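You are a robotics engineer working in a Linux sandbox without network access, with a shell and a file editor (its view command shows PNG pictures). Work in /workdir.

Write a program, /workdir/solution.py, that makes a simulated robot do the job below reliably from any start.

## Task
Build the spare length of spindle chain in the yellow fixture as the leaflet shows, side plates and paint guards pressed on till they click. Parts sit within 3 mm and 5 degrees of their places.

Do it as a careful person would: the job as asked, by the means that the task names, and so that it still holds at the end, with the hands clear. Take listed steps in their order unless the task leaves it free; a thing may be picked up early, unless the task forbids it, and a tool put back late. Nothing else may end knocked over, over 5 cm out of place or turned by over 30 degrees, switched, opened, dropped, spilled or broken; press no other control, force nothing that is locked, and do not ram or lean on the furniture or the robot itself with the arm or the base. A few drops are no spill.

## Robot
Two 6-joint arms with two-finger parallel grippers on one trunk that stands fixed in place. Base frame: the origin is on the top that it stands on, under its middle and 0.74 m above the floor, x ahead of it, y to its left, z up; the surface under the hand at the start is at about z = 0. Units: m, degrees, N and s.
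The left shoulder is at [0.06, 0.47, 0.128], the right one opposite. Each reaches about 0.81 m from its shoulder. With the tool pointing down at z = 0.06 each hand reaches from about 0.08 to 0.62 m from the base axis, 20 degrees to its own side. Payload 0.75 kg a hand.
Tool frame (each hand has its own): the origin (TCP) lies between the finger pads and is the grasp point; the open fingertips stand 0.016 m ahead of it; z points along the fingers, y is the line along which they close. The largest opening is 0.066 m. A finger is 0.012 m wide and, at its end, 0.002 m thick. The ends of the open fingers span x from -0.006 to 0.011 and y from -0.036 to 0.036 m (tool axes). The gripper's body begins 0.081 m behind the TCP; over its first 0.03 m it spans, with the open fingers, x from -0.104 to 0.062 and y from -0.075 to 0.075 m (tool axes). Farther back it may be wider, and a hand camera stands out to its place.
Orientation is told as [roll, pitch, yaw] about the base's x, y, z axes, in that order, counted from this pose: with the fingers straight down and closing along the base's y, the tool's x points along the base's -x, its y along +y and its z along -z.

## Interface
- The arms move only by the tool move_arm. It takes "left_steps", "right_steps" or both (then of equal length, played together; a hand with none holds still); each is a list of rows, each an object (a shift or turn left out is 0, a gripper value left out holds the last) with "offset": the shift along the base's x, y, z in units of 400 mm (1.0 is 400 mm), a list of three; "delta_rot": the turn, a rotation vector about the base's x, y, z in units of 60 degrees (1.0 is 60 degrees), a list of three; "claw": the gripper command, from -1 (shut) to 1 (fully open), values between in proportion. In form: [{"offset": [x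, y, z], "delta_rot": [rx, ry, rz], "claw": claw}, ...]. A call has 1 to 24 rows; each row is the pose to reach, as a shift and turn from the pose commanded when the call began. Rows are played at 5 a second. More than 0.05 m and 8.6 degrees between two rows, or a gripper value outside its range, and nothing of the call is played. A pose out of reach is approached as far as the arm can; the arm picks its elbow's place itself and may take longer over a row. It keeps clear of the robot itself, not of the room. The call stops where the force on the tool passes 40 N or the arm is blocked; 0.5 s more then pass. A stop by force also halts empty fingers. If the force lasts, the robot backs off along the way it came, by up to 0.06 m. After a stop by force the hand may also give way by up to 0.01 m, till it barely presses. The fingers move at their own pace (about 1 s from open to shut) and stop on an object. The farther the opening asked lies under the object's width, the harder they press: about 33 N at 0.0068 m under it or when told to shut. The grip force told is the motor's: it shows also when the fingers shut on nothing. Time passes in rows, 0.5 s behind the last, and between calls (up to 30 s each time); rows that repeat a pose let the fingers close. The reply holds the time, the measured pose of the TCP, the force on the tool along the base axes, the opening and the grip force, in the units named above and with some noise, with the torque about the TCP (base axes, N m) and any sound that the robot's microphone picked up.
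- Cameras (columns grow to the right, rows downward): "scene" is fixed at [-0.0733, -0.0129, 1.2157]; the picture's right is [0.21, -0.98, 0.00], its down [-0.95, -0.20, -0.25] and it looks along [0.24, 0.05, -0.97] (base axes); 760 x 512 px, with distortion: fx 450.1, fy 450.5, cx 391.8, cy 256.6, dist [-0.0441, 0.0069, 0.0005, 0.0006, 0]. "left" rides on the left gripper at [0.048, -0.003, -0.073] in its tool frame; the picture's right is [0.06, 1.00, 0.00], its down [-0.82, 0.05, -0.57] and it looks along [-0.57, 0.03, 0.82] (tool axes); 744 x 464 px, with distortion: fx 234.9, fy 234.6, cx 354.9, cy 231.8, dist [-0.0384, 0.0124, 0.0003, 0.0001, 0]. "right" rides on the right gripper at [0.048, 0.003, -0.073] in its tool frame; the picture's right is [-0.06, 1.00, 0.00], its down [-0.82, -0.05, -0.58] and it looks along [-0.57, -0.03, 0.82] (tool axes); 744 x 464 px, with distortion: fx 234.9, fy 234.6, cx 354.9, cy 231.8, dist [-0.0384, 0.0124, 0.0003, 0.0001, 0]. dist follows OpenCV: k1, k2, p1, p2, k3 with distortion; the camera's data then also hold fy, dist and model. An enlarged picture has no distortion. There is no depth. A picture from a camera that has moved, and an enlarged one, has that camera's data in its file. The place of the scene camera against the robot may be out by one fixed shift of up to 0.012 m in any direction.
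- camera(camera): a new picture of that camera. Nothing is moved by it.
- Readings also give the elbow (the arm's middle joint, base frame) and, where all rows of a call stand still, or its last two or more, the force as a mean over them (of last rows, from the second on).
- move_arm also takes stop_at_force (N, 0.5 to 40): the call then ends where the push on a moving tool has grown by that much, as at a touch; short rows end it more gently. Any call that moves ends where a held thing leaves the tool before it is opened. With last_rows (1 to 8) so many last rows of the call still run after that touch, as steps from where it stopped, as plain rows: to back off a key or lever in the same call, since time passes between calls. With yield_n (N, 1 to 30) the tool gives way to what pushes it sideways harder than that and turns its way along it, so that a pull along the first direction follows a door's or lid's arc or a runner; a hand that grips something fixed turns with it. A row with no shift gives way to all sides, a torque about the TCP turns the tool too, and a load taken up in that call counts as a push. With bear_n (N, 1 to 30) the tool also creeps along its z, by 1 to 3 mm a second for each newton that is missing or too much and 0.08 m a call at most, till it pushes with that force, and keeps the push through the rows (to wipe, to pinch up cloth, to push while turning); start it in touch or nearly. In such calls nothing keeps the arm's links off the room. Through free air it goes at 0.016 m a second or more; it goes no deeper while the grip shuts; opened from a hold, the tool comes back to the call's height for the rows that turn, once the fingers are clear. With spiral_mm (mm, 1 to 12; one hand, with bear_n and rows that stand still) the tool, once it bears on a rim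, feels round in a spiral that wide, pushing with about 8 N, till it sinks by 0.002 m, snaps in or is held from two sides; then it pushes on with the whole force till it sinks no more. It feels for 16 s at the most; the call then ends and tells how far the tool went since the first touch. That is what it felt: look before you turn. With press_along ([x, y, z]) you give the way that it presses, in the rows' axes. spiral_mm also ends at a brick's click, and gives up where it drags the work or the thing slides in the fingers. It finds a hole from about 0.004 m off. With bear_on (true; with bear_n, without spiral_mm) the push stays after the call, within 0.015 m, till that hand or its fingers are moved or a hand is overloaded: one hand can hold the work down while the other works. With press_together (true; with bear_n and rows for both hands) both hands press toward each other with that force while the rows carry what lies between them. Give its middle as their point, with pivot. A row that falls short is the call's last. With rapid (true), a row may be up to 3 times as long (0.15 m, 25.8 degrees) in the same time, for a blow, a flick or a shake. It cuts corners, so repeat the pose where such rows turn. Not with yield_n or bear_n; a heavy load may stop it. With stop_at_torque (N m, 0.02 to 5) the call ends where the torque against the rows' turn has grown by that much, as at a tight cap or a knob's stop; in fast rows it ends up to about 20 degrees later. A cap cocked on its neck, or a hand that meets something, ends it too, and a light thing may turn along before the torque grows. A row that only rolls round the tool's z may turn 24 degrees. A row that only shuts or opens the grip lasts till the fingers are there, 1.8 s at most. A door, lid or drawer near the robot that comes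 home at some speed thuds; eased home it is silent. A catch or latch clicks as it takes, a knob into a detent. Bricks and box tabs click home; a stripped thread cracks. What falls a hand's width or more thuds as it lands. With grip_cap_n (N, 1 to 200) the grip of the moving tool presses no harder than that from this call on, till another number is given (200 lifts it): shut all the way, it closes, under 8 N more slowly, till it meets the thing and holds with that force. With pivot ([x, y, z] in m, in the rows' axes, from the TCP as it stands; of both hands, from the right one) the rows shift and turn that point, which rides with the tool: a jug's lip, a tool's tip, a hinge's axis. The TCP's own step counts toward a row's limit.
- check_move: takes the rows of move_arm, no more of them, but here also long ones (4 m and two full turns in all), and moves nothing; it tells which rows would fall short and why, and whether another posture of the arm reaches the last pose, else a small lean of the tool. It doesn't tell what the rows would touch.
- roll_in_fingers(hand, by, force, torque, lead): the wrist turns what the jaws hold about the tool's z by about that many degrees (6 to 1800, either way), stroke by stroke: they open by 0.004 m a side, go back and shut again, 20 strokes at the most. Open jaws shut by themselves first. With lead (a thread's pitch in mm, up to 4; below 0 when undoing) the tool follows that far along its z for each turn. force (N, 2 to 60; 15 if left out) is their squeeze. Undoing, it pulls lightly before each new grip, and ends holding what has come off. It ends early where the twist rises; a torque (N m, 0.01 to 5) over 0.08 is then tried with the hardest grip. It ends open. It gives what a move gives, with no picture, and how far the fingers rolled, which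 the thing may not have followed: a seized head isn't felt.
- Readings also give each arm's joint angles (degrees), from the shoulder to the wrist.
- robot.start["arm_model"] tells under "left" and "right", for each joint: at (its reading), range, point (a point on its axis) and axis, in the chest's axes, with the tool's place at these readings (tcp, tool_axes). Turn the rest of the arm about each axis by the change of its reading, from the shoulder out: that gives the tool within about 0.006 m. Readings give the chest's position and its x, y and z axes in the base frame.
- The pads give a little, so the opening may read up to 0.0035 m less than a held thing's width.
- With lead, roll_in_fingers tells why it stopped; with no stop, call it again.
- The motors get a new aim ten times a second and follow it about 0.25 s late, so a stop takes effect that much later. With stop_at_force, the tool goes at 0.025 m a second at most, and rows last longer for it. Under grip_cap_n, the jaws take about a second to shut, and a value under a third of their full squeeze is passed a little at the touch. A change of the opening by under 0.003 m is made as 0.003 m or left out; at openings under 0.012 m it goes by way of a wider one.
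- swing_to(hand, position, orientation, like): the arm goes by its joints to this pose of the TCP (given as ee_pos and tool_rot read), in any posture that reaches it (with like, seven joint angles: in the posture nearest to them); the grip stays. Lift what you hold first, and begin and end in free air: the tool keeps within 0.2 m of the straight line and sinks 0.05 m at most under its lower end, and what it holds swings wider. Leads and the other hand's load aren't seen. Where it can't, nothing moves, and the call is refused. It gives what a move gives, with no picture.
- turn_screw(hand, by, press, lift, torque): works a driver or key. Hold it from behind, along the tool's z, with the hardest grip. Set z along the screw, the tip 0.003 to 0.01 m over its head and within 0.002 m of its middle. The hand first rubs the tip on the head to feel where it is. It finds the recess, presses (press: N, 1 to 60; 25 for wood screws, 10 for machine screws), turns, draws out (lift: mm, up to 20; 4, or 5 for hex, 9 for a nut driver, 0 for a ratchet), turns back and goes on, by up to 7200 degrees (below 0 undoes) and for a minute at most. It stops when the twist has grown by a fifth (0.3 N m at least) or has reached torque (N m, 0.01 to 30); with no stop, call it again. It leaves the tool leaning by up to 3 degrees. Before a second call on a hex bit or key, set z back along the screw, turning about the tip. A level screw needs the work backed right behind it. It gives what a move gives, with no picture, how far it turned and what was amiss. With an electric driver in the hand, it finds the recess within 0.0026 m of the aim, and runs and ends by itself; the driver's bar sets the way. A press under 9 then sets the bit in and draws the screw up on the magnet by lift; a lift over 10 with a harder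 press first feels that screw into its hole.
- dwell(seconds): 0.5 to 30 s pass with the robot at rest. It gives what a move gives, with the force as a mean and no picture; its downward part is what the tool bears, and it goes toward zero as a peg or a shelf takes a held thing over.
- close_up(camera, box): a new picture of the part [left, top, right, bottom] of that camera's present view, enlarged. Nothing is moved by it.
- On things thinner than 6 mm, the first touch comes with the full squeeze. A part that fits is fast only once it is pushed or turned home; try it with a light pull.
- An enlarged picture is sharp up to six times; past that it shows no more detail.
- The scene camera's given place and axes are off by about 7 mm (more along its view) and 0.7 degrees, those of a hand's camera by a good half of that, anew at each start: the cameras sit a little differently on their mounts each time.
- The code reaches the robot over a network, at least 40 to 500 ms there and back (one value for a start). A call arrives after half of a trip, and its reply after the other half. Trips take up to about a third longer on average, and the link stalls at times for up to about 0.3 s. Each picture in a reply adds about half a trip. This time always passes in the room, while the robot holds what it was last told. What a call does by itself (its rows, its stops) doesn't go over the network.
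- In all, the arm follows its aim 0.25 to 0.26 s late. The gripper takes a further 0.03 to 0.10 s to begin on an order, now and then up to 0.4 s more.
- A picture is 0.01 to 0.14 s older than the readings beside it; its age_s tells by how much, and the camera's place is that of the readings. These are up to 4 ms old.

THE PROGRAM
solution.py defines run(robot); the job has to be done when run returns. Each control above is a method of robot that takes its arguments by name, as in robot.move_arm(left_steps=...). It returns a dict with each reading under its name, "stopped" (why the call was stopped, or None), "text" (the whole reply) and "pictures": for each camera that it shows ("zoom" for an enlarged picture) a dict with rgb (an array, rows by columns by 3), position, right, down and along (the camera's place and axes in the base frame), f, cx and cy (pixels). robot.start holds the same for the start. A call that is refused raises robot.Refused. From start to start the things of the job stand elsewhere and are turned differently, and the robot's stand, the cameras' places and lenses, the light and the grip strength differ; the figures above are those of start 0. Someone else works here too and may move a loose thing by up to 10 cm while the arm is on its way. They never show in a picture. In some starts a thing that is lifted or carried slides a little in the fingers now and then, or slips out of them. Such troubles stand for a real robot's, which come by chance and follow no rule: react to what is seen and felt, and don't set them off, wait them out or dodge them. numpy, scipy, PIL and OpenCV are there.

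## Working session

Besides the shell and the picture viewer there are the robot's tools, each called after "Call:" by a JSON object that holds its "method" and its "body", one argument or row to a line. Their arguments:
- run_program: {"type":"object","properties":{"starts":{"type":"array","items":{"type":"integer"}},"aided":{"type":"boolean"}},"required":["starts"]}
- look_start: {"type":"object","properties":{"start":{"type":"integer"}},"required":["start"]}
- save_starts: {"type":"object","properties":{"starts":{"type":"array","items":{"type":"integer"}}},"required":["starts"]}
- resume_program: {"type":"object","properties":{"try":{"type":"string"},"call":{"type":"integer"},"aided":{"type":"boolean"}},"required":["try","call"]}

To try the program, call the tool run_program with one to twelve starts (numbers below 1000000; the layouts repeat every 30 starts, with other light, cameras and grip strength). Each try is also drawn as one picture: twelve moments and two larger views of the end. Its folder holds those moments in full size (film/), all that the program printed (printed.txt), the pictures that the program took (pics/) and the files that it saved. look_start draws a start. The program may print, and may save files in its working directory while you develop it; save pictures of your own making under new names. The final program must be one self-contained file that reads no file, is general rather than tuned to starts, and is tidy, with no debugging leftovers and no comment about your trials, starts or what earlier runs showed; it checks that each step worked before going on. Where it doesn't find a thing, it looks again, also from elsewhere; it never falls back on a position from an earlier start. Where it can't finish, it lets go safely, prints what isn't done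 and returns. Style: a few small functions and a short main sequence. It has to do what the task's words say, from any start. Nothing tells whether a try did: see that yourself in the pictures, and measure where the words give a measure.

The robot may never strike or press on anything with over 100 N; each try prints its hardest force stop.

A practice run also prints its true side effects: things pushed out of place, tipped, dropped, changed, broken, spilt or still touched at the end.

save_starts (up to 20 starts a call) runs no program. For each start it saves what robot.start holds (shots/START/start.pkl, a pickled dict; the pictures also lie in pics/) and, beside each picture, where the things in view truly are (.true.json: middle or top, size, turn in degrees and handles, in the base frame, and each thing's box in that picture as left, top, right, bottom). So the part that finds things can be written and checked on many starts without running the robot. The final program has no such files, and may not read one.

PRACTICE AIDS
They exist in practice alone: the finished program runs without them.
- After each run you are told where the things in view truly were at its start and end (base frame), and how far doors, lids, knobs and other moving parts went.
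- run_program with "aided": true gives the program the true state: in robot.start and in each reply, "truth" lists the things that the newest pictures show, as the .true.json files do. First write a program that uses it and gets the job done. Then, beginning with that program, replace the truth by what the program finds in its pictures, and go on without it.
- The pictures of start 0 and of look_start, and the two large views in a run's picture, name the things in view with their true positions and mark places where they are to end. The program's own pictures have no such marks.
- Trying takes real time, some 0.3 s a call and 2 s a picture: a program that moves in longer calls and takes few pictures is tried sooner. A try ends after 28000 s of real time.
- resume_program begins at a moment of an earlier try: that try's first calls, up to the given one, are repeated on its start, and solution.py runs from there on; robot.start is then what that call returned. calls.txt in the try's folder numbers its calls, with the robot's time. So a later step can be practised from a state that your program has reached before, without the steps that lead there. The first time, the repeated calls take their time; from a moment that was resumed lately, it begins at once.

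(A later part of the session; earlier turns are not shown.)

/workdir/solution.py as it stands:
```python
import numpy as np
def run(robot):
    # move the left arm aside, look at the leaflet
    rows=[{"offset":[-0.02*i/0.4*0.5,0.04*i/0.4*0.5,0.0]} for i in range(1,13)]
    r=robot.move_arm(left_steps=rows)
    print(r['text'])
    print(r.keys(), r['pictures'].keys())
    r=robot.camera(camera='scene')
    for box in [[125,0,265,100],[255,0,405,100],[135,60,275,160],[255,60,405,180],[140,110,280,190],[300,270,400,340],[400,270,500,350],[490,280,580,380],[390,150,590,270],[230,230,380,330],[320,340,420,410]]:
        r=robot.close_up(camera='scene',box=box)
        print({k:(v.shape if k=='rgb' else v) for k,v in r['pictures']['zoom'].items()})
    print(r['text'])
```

View /workdir/pics/m0.png

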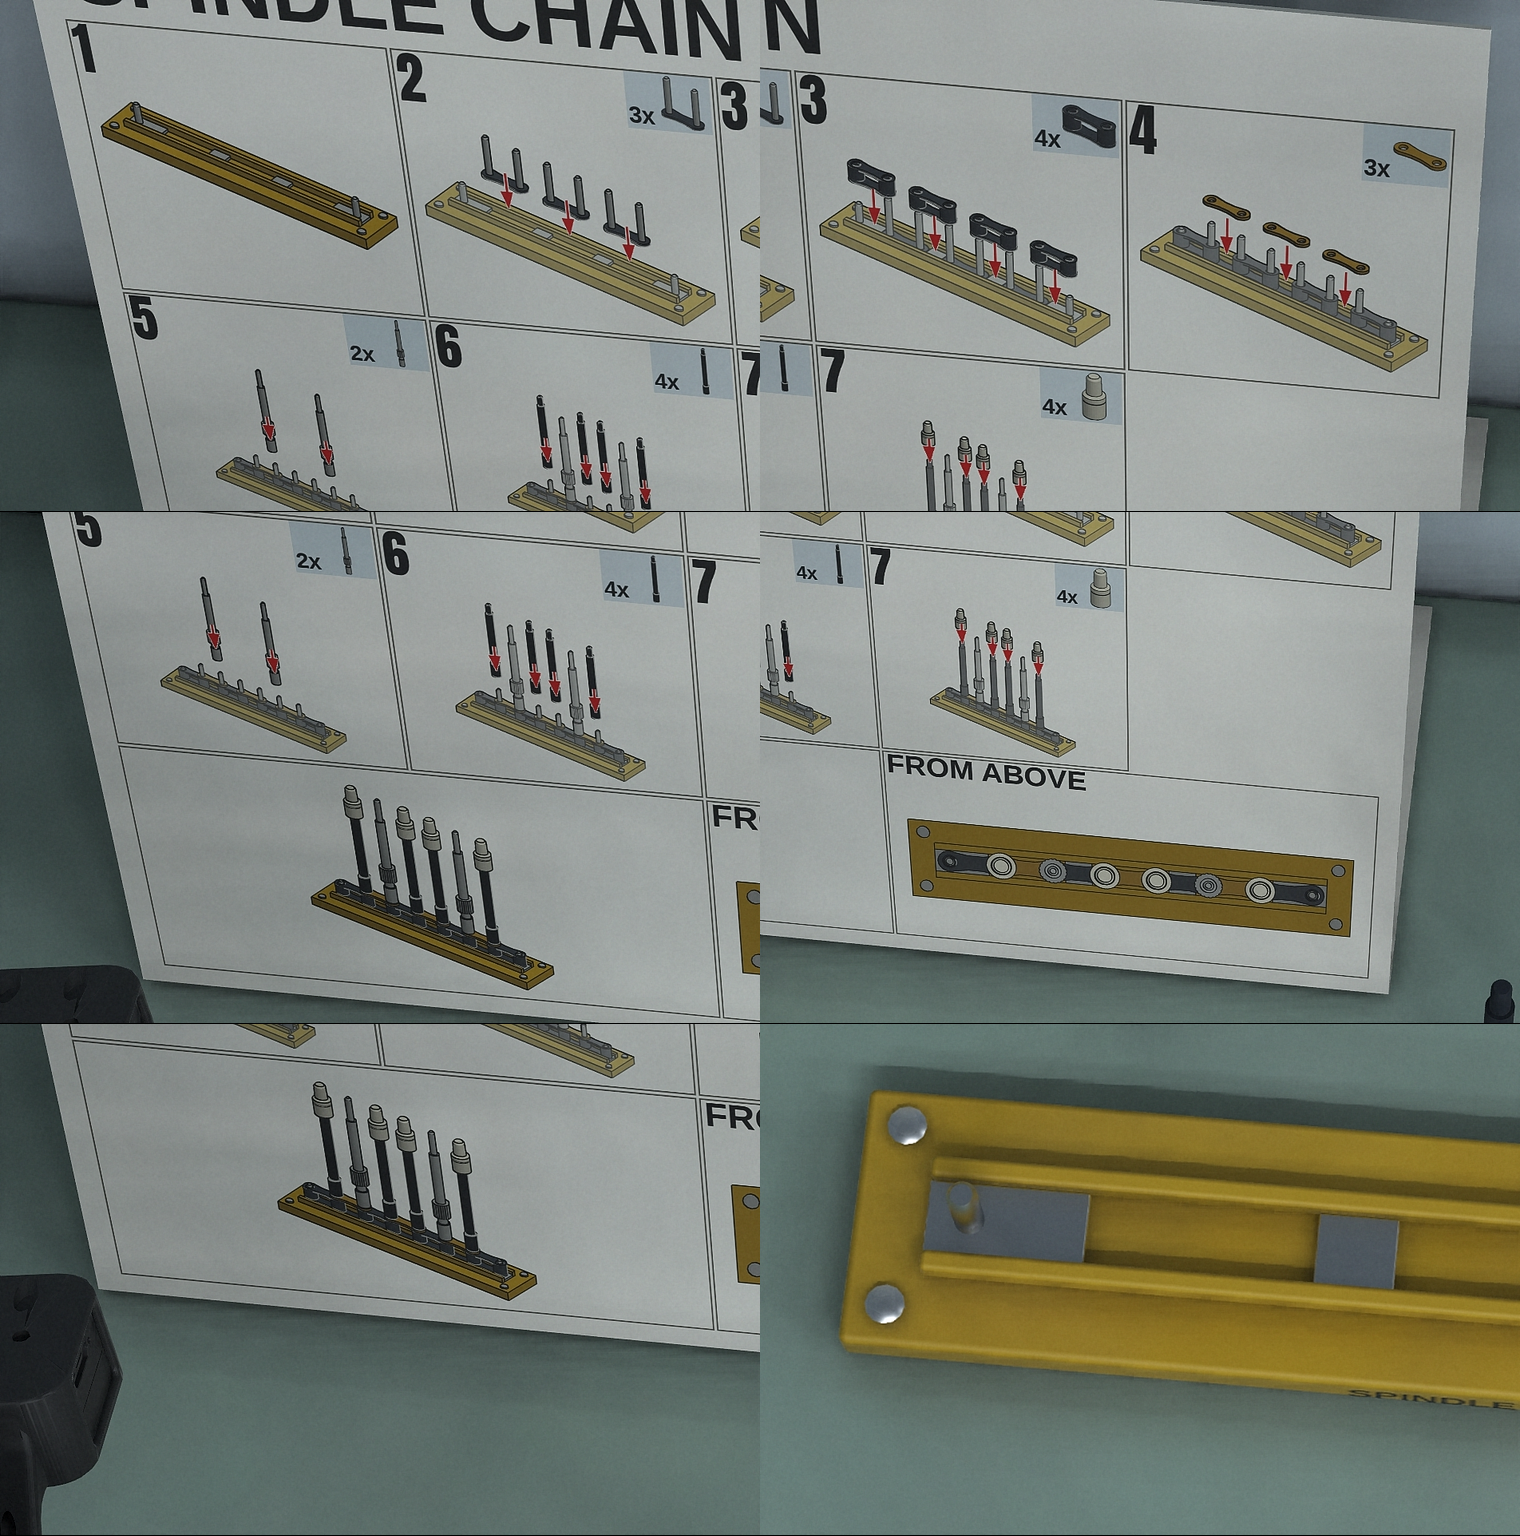

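View /workdir/pics/m1.png

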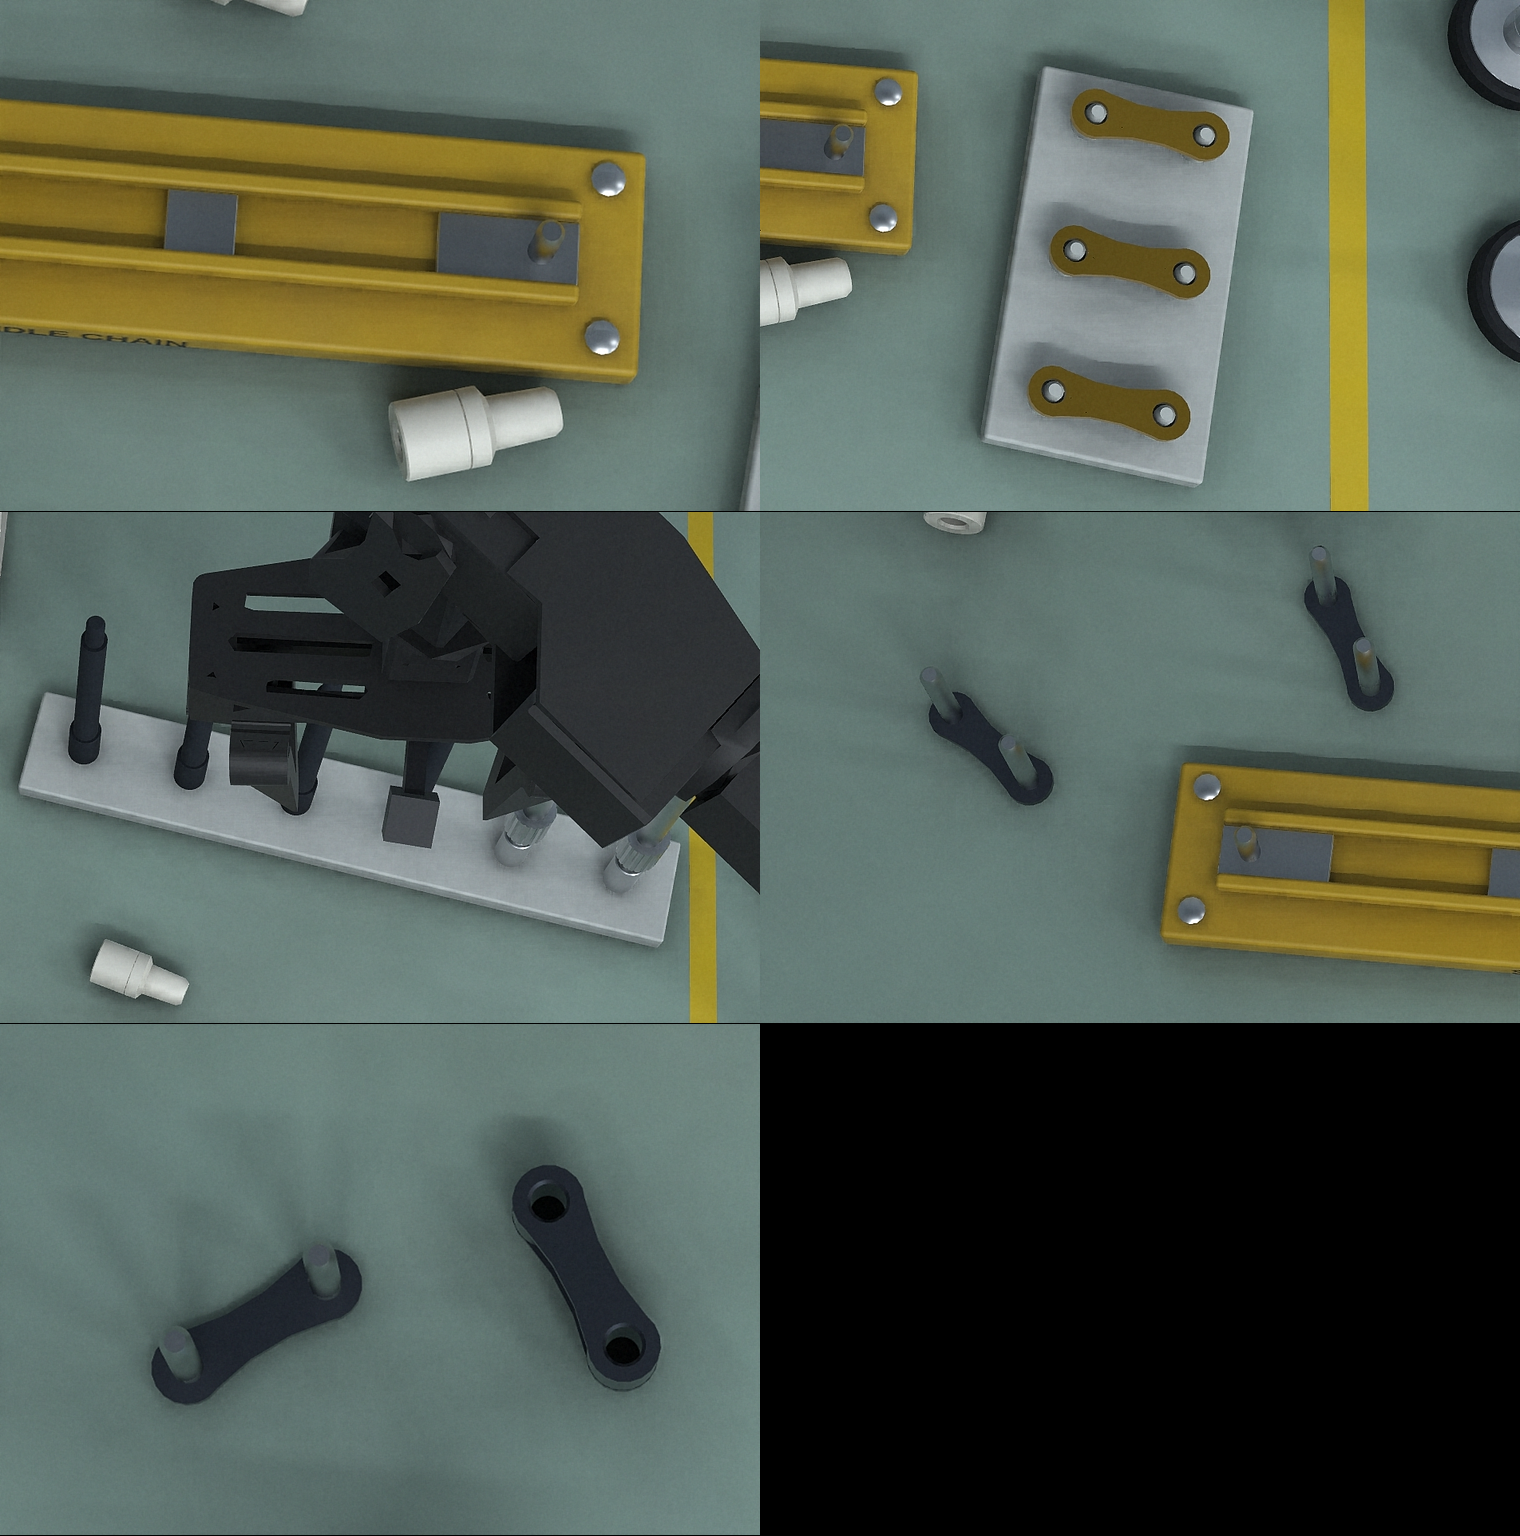

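View /workdir/runs/002_start2/film.png

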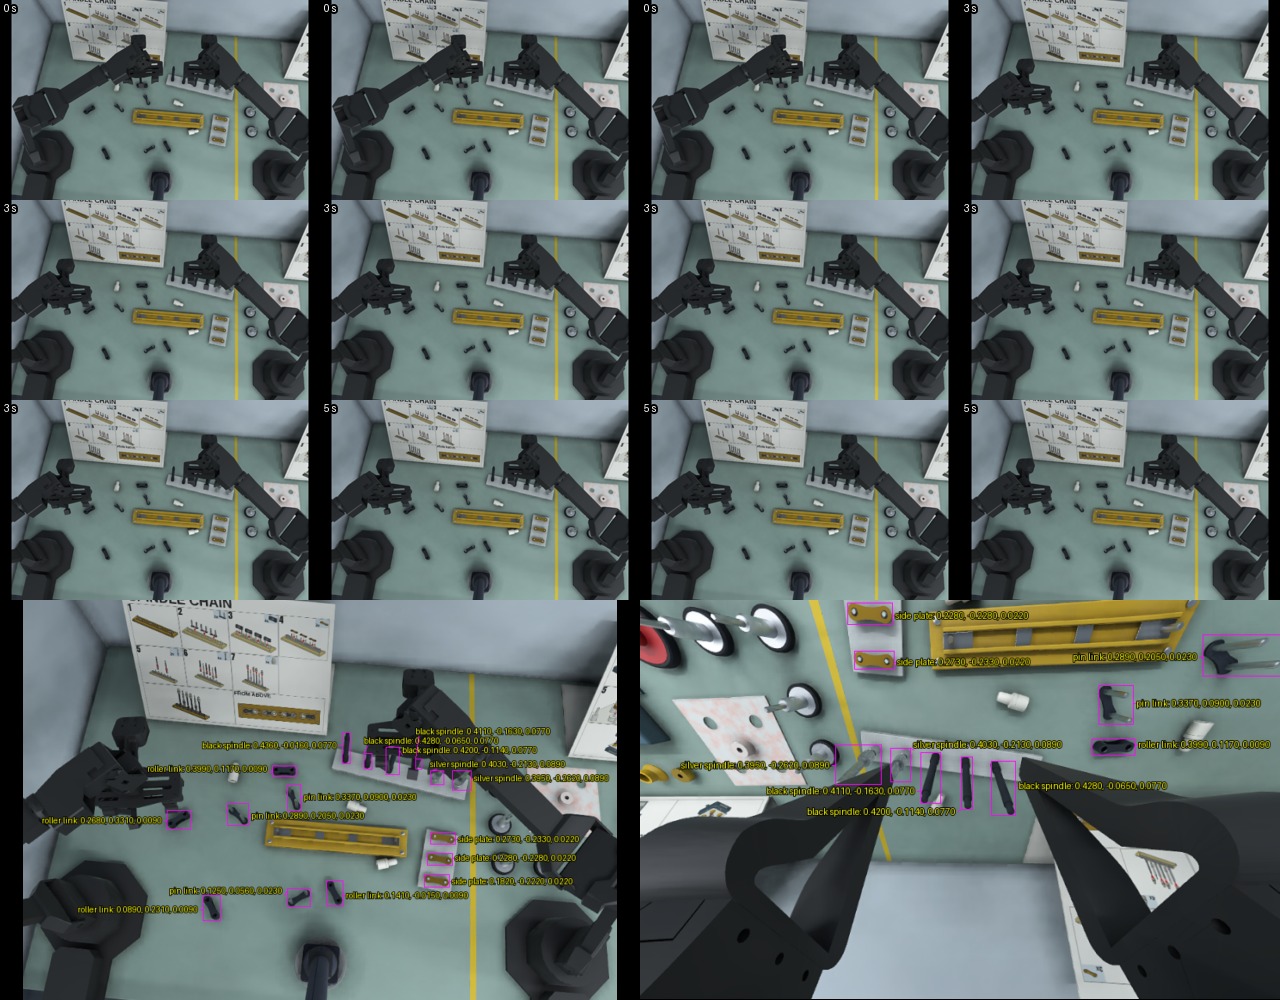

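View /workdir/pics/m0.png

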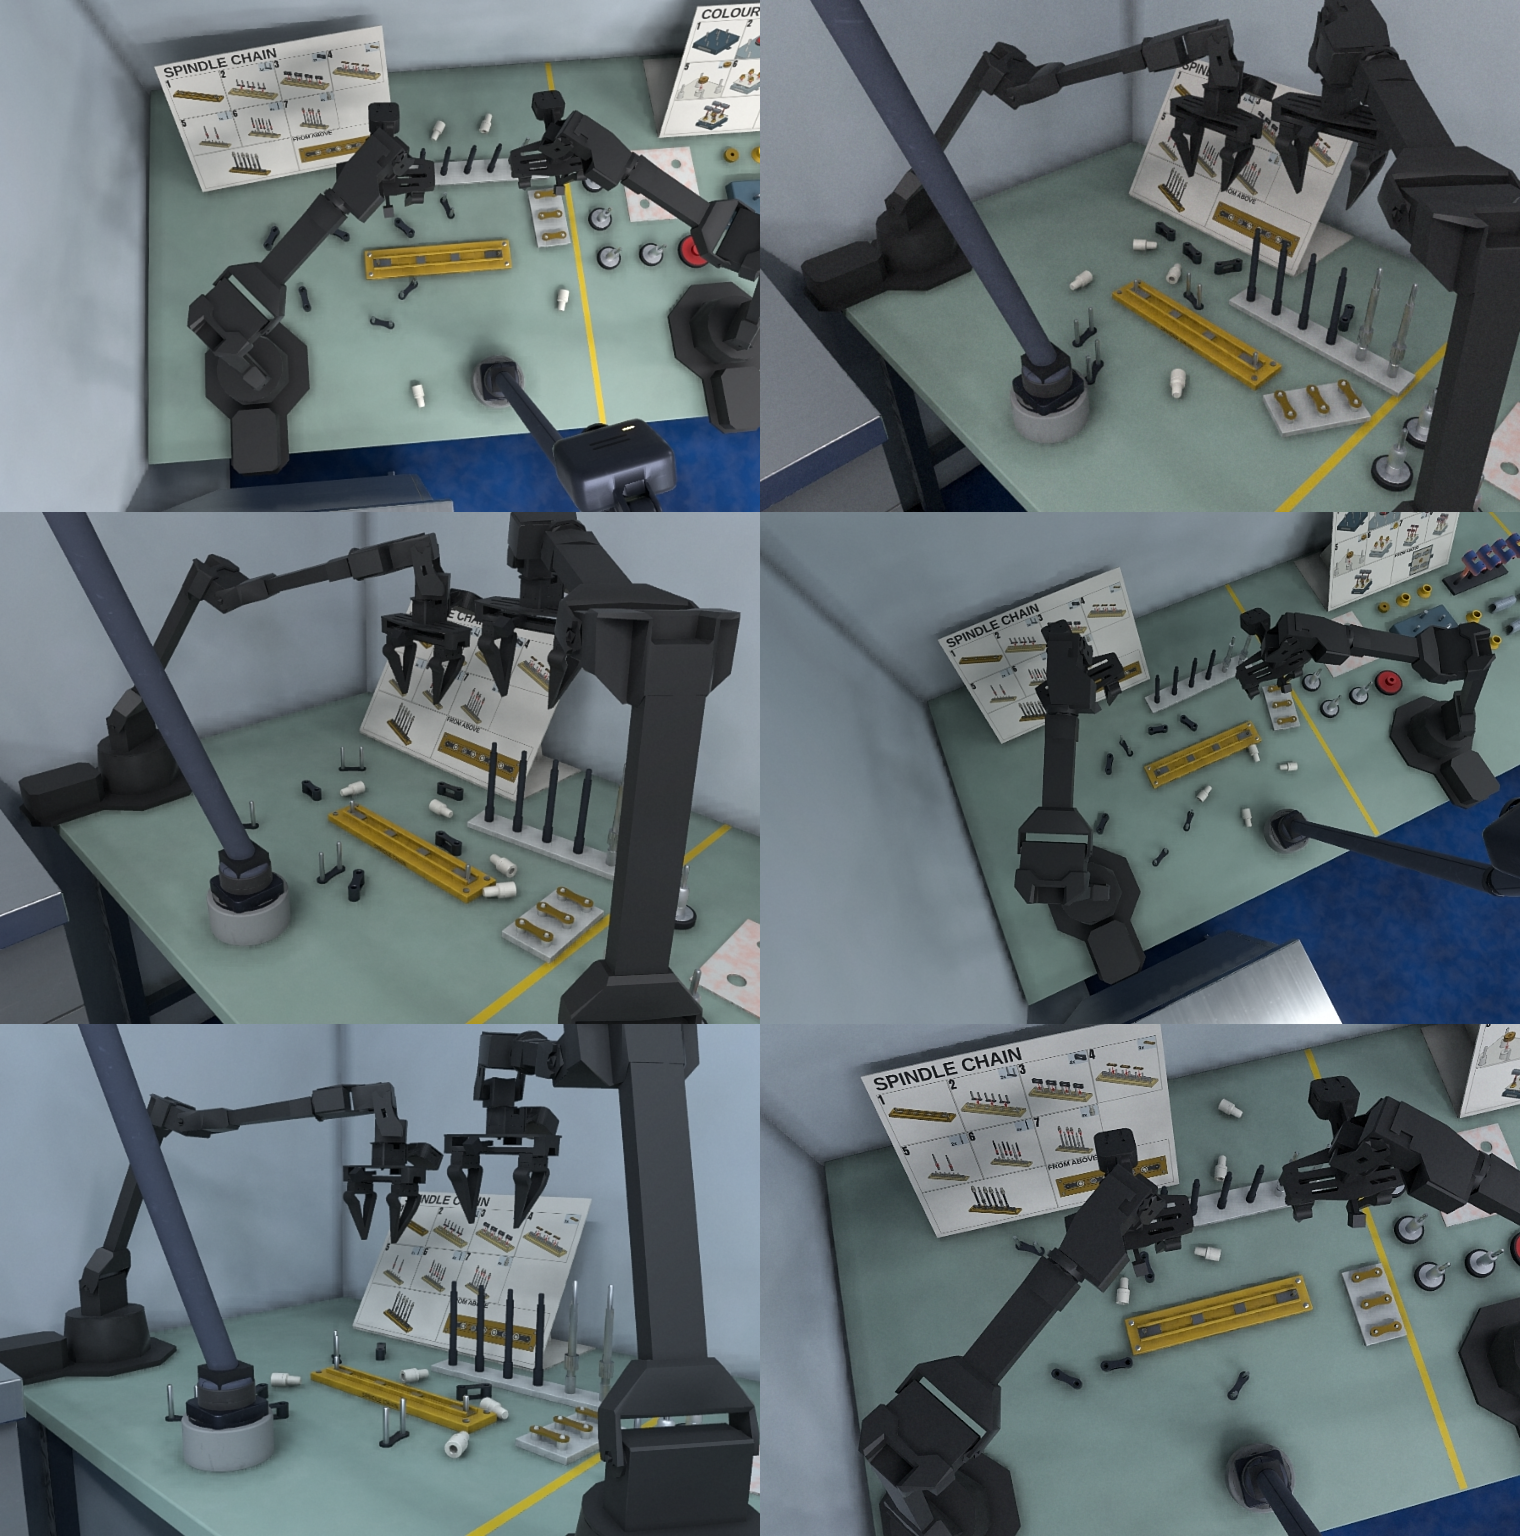

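```bash
cd /workdir; python3 -c "
from PIL import Image
W=Image.new('RGB',(760*2,512*4))
for i in range(8):
    W.paste(Image.open(f'/workdir/shots/{12+i}/pics/000_scene.png'),((i%2)*760,(i//2)*512))
W=W.resize((1216,1638),Image.LANCZOS)
W.save(f'/workdir/pics/m0.png')
import json,glob,collections,numpy as np
for i in range(20):
    T={}
    for f in glob.glob(f'shots/{i}/pics/*.true.json'):
        for t in json.load(open(f))['things']:
            T[(t['name'],tuple(t['centre']))]=t
    c=collections.Counter(k[0] for k in T)
    print(i,{k[:3]:v for k,v in c.items()},' '.join('%s(%d,%d)'%(k[0][0],k[1][0]*1000,k[1][1]*1000) for k in sorted(T) if 'link' in k[0]))
    b=sorted([t for t in T.values() if 'spindle' in t['name']],key=lambda t:t['centre'][1]); s=sorted([t for t in T.values() if 'side' in t['name']],key=lambda t:t['centre'][0])
    print('      ',''.join(t['name'][0] for t in b),b[0]['centre'][:2],b[-1]['centre'][:2],b[0]['yaw'],s and (s[0]['centre'][:2],s[-1]['centre'][:2],s[0]['yaw']))
"
```

```text
0 {'pin': 3, 'rol': 4, 'bla': 4, 'sil': 2, 'sid': 3} p(56,164) p(122,191) p(365,145) r(318,327) r(330,30) r(339,222) r(541,-21)
       ssbbbb [0.436, -0.14] [0.444, 0.11] 88.0 ([0.23, -0.137], [0.319, -0.117], -77.0)
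1 {'pin': 3, 'rol': 4, 'bla': 4, 'sil': 2, 'sid': 3} p(170,48) p(234,355) p(318,362) r(142,147) r(335,434) r(346,277) r(380,372)
       ssbbbb [0.379, -0.102] [0.388, 0.148] 88.0 ([0.181, -0.129], [0.272, -0.115], -82.0)
2 {'pin': 3, 'rol': 4, 'bla': 4, 'sil': 2, 'sid': 3} p(125,56) p(289,205) p(337,90) r(89,231) r(141,-15) r(268,331) r(399,117)
       ssbbbb [0.395, -0.262] [0.436, -0.016] 80.0 ([0.182, -0.222], [0.273, -0.233], -97.0)
3 {'pin': 3, 'rol': 4, 'bla': 4, 'sil': 2, 'sid': 3} p(161,27) p(435,212) p(450,156) r(91,164) r(188,239) r(261,235) r(343,68)
       ssbbbb [0.408, -0.2] [0.447, 0.047] 81.0 ([0.163, -0.175], [0.253, -0.197], -104.0)
4 {'pin': 3, 'rol': 4, 'bla': 4, 'sil': 2, 'sid': 3} p(167,304) p(202,-65) p(234,278) r(143,134) r(159,9) r(249,193) r(340,15)
       ssbbbb [0.418, -0.267] [0.413, -0.017] 91.0 ([0.101, -0.225], [0.192, -0.239], -99.0)
5 {'pin': 3, 'rol': 4, 'bla': 4, 'sil': 2, 'sid': 3} p(134,234) p(340,-143) p(418,66) r(220,312) r(290,349) r(330,17) r(338,271)
       ssbbbb [0.429, -0.282] [0.443, -0.032] 87.0 ([0.251, -0.248], [0.343, -0.245], -89.0)
6 {'pin': 3, 'rol': 4, 'bla': 4, 'sil': 2, 'sid': 3} p(136,215) p(200,157) p(369,59) r(197,367) r(330,291) r(330,430) r(331,153)
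       ssbbbb [0.443, -0.14] [0.446, 0.11] 89.0 ([0.285, -0.154], [0.377, -0.15], -88.0)
7 {'pin': 3, 'rol': 4, 'bla': 4, 'sil': 2, 'sid': 3} p(93,23) p(132,93) p(319,41) r(414,133) r(427,60) r(433,220) r(452,-162)
       ssbbbb [0.383, -0.279] [0.379, -0.029] 91.0 ([0.219, -0.215], [0.298, -0.262], -121.0)
8 {'pin': 3, 'rol': 4, 'bla': 4, 'sil': 2, 'sid': 3} p(115,213) p(138,13) p(379,262) r(141,-39) r(261,229) r(311,-48) r(437,68)
       ssbbbb [0.448, -0.291] [0.407, -0.045] 99.0 ([0.228, -0.266], [0.32, -0.261], -87.0)
9 {'pin': 3, 'rol': 4, 'bla': 4, 'sil': 2, 'sid': 3} p(70,294) p(121,197) p(354,259) r(198,387) r(330,315) r(347,87) r(363,167)
       ssbbbb [0.446, -0.114] [0.436, 0.135] 92.0 ([0.247, -0.14], [0.336, -0.163], -105.0)
10 {'pin': 3, 'rol': 4, 'bla': 4, 'sil': 2, 'sid': 3} p(14,127) p(157,-107) p(325,192) r(92,53) r(117,118) r(338,-85) r(391,154)
       ssbbbb [0.429, -0.233] [0.415, 0.016] 93.0 ([0.255, -0.255], [0.346, -0.262], -94.0)
11 {'pin': 3, 'rol': 4, 'bla': 4, 'sil': 2, 'sid': 3} p(140,-10) p(401,167) p(446,265) r(217,250) r(220,169) r(364,83) r(431,101)
       ssbbbb [0.433, -0.215] [0.439, 0.035] 89.0 ([0.167, -0.26], [0.259, -0.259], -90.0)
12 {'pin': 3, 'rol': 4, 'bla': 4, 'sil': 2, 'sid': 3} p(136,163) p(185,114) p(341,71) r(269,234) r(297,178) r(301,319) r(358,-7)
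       ssbbbb [0.431, -0.238] [0.425, 0.011] 91.0 ([0.119, -0.224], [0.211, -0.233], -96.0)
13 {'pin': 3, 'rol': 4, 'bla': 4, 'sil': 2, 'sid': 3} p(161,-80) p(173,307) p(389,101) r(165,168) r(324,187) r(357,-14) r(432,53)
       ssbbbb [0.434, -0.273] [0.436, -0.023] 90.0 ([0.249, -0.247], [0.341, -0.252], -93.0)
14 {'pin': 3, 'rol': 4, 'bla': 4, 'sil': 2, 'sid': 3} p(53,133) p(389,273) p(399,132) r(127,262) r(171,113) r(194,-139) r(380,15)
       ssbbbb [0.44, -0.187] [0.433, 0.063] 92.0 ([0.218, -0.276], [0.304, -0.244], -69.0)
15 {'pin': 3, 'rol': 4, 'bla': 4, 'sil': 2, 'sid': 3} p(157,16) p(353,60) p(434,369) r(151,113) r(239,224) r(341,207) r(426,76)
       ssbbbb [0.449, -0.242] [0.442, 0.007] 92.0 ([0.167, -0.232], [0.256, -0.254], -104.0)
16 {'pin': 2, 'rol': 4, 'bla': 4, 'sil': 2, 'sid': 3, 'pai': 1} p(133,-56) p(300,168) r(127,14) r(212,155) r(266,209) r(350,98)
       ssbbbb [0.417, -0.272] [0.387, -0.024] 97.0 ([0.217, -0.266], [0.306, -0.242], -75.0)
17 {'pin': 3, 'rol': 4, 'bla': 4, 'sil': 2, 'sid': 3} p(155,172) p(177,-43) p(313,-104) r(140,108) r(154,-139) r(334,334) r(428,243)
       ssbbbb [0.428, -0.13] [0.398, 0.119] 97.0 ([0.103, -0.225], [0.194, -0.216], -85.0)
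18 {'pin': 3, 'rol': 4, 'bla': 4, 'sil': 2, 'sid': 3} p(164,-33) p(194,296) p(248,250) r(164,56) r(166,182) r(308,218) r(441,362)
       ssbbbb [0.435, -0.263] [0.447, -0.013] 87.0 ([0.18, -0.277], [0.272, -0.275], -89.0)
19 {'pin': 3, 'rol': 4, 'bla': 4, 'sil': 2, 'sid': 3} p(169,-50) p(310,190) p(351,68) r(226,211) r(280,321) r(332,-61) r(374,197)
       ssbbbb [0.411, -0.289] [0.425, -0.039] 87.0 ([0.17, -0.202], [0.26, -0.221], -102.0)
```

View /workdir/pics/m0.png

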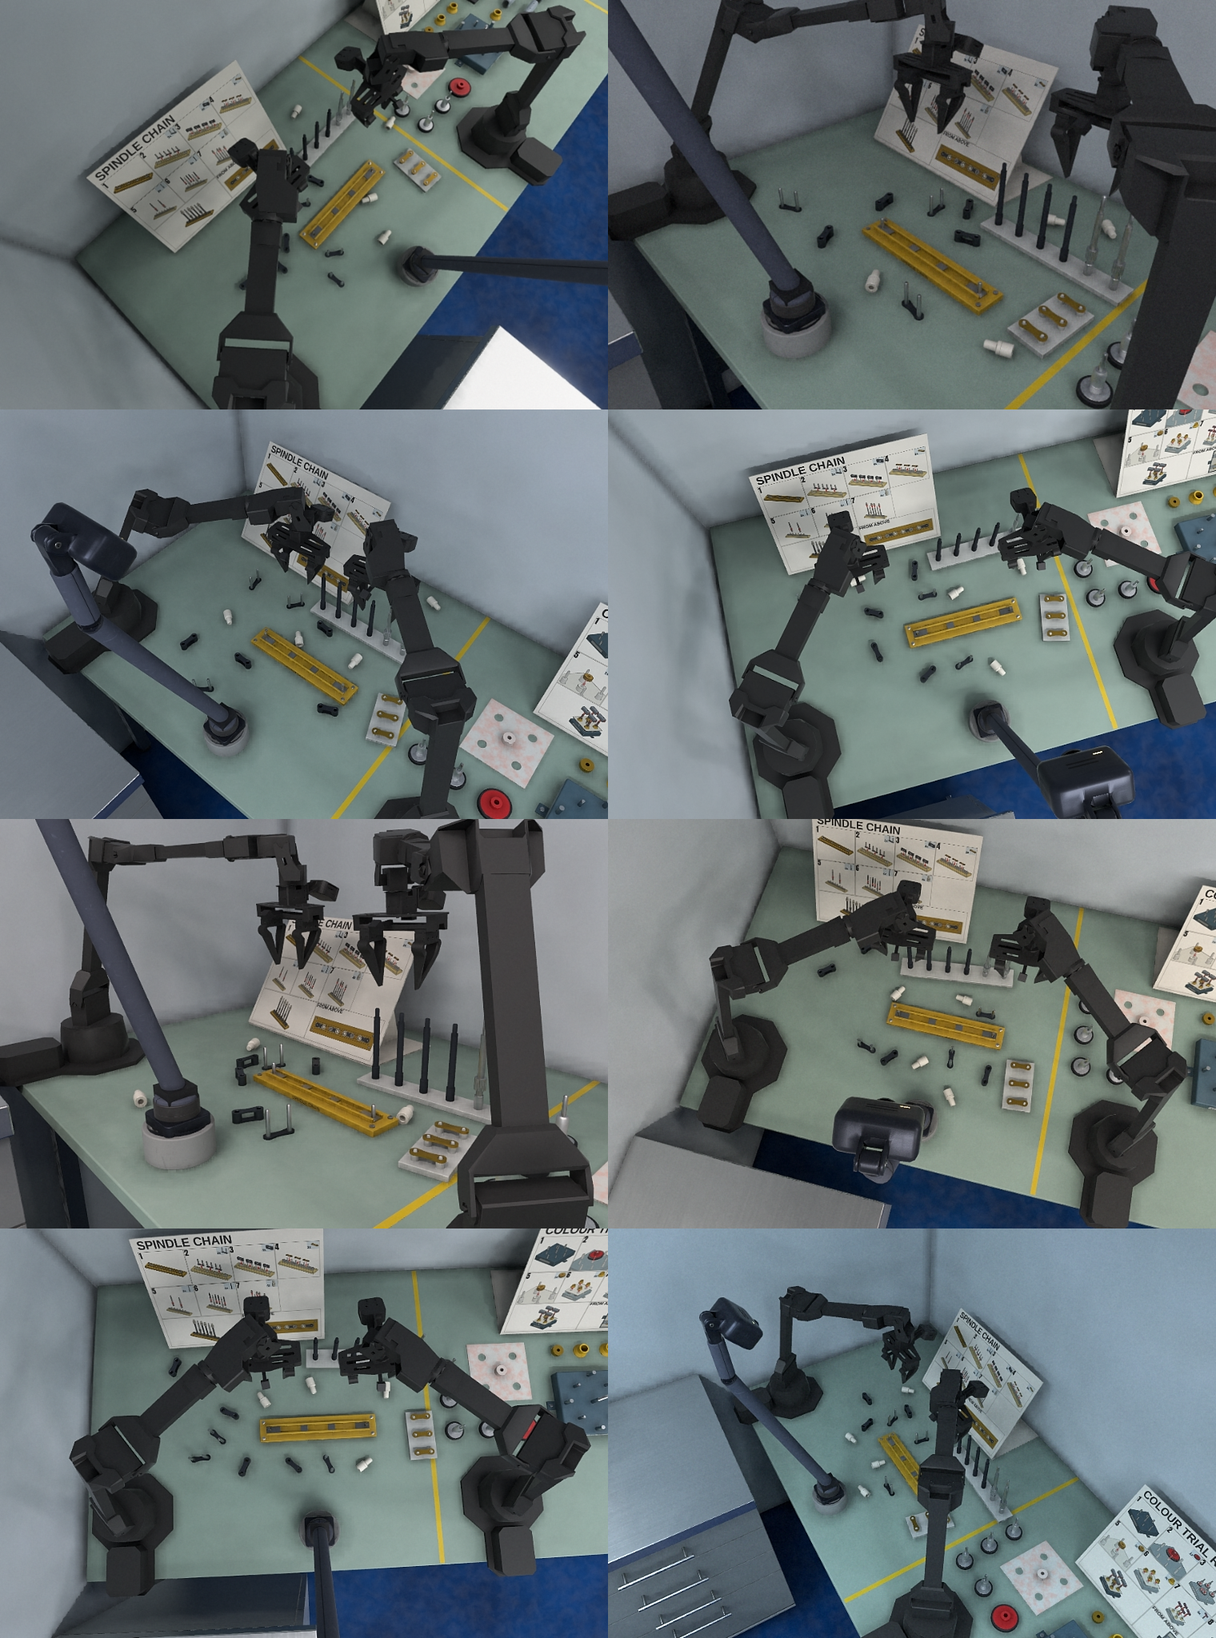

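```bash
cd /workdir; python3 -c "
import json,glob
for f in sorted(glob.glob('shots/*/pics/*.true.json')):
    J=json.load(open(f))
    names=set(t['name'] for t in J['things'])
    for t in J['things']:
        if t['name'] not in ('pin link','roller link','black spindle','silver spindle','side plate'): print(f,t)
"; cat shots/0/pics/000_left.true.json | head -c 600; ls runs/002_start2/pics/*true* ; nproc; python3 -c "import cv2,scipy,numpy;print(cv2.__version__,scipy.__version__,numpy.__version__)"; python3 -c "import mujoco" ; python3 -c "import torch"; python3 -c "import matplotlib"; which gcc g++ cc
```

```text
shots/16/pics/000_left.true.json {'name': 'paint guard', 'centre': [0.028, 0.193, 0.01], 'size': [0.02, 0.02, 0.042], 'yaw': 72.0, 'tilt': 90, 'foot_top_z': [0.0, 0.02]}
shots/16/pics/000_right.true.json {'name': 'paint guard', 'centre': [0.028, 0.193, 0.01], 'size': [0.02, 0.02, 0.042], 'yaw': 72.0, 'tilt': 90, 'foot_top_z': [0.0, 0.02]}
shots/16/pics/000_scene.true.json {'name': 'paint guard', 'centre': [0.028, 0.193, 0.01], 'size': [0.02, 0.02, 0.042], 'yaw': 72.0, 'tilt': 90, 'foot_top_z': [0.0, 0.02], 'box': [167, 339, 184, 361]}
{"time_s": 0.0, "things": [{"name": "pin link", "centre": [0.056, 0.164, 0.023], "size": [0.051, 0.016, 0.046], "yaw": -39.0, "tilt": 0, "foot_top_z": [0.0, 0.046]}, {"name": "pin link", "centre": [0.365, 0.145, 0.023], "size": [0.051, 0.016, 0.046], "yaw": -176.0, "tilt": 0, "foot_top_z": [0.0, 0.046], "box": [257, 120, 282, 167]}, {"name": "pin link", "centre": [0.122, 0.191, 0.023], "size": [0.051, 0.016, 0.046], "yaw": -75.0, "tilt": 0, "foot_top_z": [0.0, 0.046]}, {"name": "roller link", "centre": [0.33, 0.03, 0.009], "size": [0.051, 0.016, 0.018], "yaw": -71.0, "tilt": 0, "foot_top_z": [2
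4.12.0 1.16.1 2.3.5ls: cannot access 'runs/002_start2/pics/*true*': No such file or directory
Traceback (most recent call last):
  File "<string>", line 1, in <module>
    import torch
ModuleNotFoundError: No module named 'torch'
Traceback (most recent call last):
  File "<string>", line 1, in <module>
    import matplotlib
ModuleNotFoundError: No module named 'matplotlib'
which: no gcc in (/usr/local/sbin:/usr/local/bin:/usr/sbin:/usr/bin:/sbin:/bin)
which: no g++ in (/usr/local/sbin:/usr/local/bin:/usr/sbin:/usr/bin:/sbin:/bin)
which: no cc in (/usr/local/sbin:/usr/local/bin:/usr/sbin:/usr/bin:/sbin:/bin)
```

Call:
{"method": "look_start", "body": {
  "start": 2
}}

```text
time: 0.0
left_ee_pos: [0.3384, 0.0993, 0.2193]
left_tool_rot: [1.1, 0.8, -0.3]
left_ft_force: [0.4, 0.8, 0.2]
left_ft_torque: [-0.01, 0.0, -0.04]
left_finger_gap: 0.0659
left_gripper_force: 0.0
left_joint angles: [53.1, 22.6, 0.0, 60.3, 0.1, 98.5, 52.7]
left_elbow: [0.162, 0.3339, 0.382]
right_ee_pos: [0.3307, -0.1201, 0.2508]
right_tool_rot: [-1.0, 0.9, 0.4]
right_ft_force: [0.6, 1.4, 0.3]
right_ft_torque: [-0.01, 0.01, 0.02]
right_finger_gap: 0.0659
right_gripper_force: 0.0
right_joint angles: [52.2, 18.7, 0.0, 60.3, 0.1, 102.4, 51.8]
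right_elbow: [0.153, -0.349, 0.393]
chest position: [-0.0002, -0.0001, 0.128]
chest axes: [[1.0, 0.0, 0.0], [0.0, 1.0, 0.0], [0.0, 0.0, 1.0]]
pictures: runs/003_start2/pics/000_scene.png, runs/003_start2/pics/000_right.png, runs/003_start2/pics/000_left.png
```

```bash
mkdir -p /workdir/dev; cd /workdir
cat > dev/base.py <<'E'
import numpy as np, pickle, time, os
from scipy.spatial.transform import Rotation as Rot
R0=np.diag([-1.,1,-1])
class Log:
    def __init__(s,robot):
        s._r=robot; s.start=robot.start; s.log=[]; s.n=0; s.Refused=robot.Refused
        s._add('start',{},robot.start)
    def _add(s,name,kw,r):
        q={k:v for k,v in r.items() if k!='pictures'}
        q['pictures']={c:{a:b for a,b in p.items() if a!='rgb'} for c,p in r.get('pictures',{}).items()}
        with open('log.pkl','ab') as f: pickle.dump((s.n,name,kw,q,time.time()),f)
    def __getattr__(s,name):
        f=getattr(s._r,name)
        def g(**kw):
            r=f(**kw); s.n+=1; s._add(name,kw,r); return r
        return g
def rot(rpy): return Rot.from_euler('xyz',rpy,degrees=True).as_matrix()@R0
class Arm:
    def __init__(s,robot,side): s.robot=robot; s.side=side; s.read(robot.start)
    def read(s,r):
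        s.r=r; s.p=np.array(r[s.side+'_ee_pos']); s.R=rot(r[s.side+'_tool_rot']); s.q=np.array(r[s.side+'_joint angles']); s.F=np.array(r[s.side+'_ft_force']); s.gap=r[s.side+'_finger_gap']
        if r['stopped']: print('STOP',r['stopped'])
        return r
    def rows(s,rows,**kw): return s.read(s.robot.move_arm(**{s.side+'_steps':rows},**kw))
    def rel(s,d,w=(0,0,0),claw=None,step=0.03,hold=0,**kw):
        d=np.array(d,float); w=np.array(w,float)
        n=max(1,int(np.ceil(max(np.linalg.norm(d)/step,np.linalg.norm(w)/8))))
        k=int(np.ceil(n/(24-hold))); n=int(np.ceil(n/k))
        for j in range(k):
            rows=[{'offset':list(d/k*min(i,n)/n/0.4),'delta_rot':list(w/k*min(i,n)/n/60)} for i in range(1,n+1+hold)]
            if claw is not None:
                for r in rows: r['claw']=claw
            r=s.rows(rows,**kw)
            if r['stopped']: break
        return r
    def go(s,p,rpy,n=1,**kw):
        R=rot(rpy) if np.ndim(rpy)==1 else rpy
        for _ in range(n):
            r=s.rel(np.array(p)-s.p,Rot.from_matrix(R@s.R.T).as_rotvec(degrees=True),**kw)
        return r
E
cat > dev/e1.py <<'E'
def run(robot):
    robot=Log(robot)
    print(os.getcwd(), os.path.exists('/workdir/dev'))
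    L=Arm(robot,'left'); Rr=Arm(robot,'right')
    Rr.go([0.33,-0.42,0.25],[0,0,0])
    def show(t): print(t,np.round(L.p*1000,1),L.r['left_tool_rot'],L.q,L.F)
    L.go([0.26,0.02,0.2],[0,0,0]); show('a')
    L.go([0.26,0.02,0.1],[0,0,0]); show('b')
    L.read(robot.dwell(seconds=2)); show('dwell')
    for ax in range(3):
        for sg in (1,-1):
            for i in range(8):
                d=np.zeros(3); d[ax]=sg*0.001
                L.rel(d); show('%d %+d'%(ax,sg))
    t=time.time()
    for p,rpy in [([0.26,0.02,0.1],[0,0,0]),([0.29,-0.02,0.12],[0,0,0]),([0.33,-0.02,0.18],[0,0,0]),([0.24,0.05,0.12],[0,0,90]),([0.24,0.05,0.12],[0,0,0]),([0.24,-0.05,0.12],[0,0,-90]),([0.18,-0.02,0.14],[0,0,-170]),([0.24,-0.02,0.14],[0,0,-85]),([0.3,0.15,0.18],[0,0,0]),([0.3,0.1,0.18],[0,20,0]),([0.3,0.0,0.18],[-20,0,0]),([0.3,0.0,0.18],[0,-15,0])]:
        L.go(p,rpy); show('pose'); robot.camera(camera='left')
    print(time.time()-t)
    L.go([0.29,-0.02,0.1],[0,0,0]); robot.camera(camera='left')
    for b in ([0,0,248,155],[248,0,496,155],[496,0,744,155],[248,130,496,285]):
        robot.close_up(camera='left',box=b)
E
cat dev/base.py dev/e1.py > solution.py
```

```text
(no output)
```

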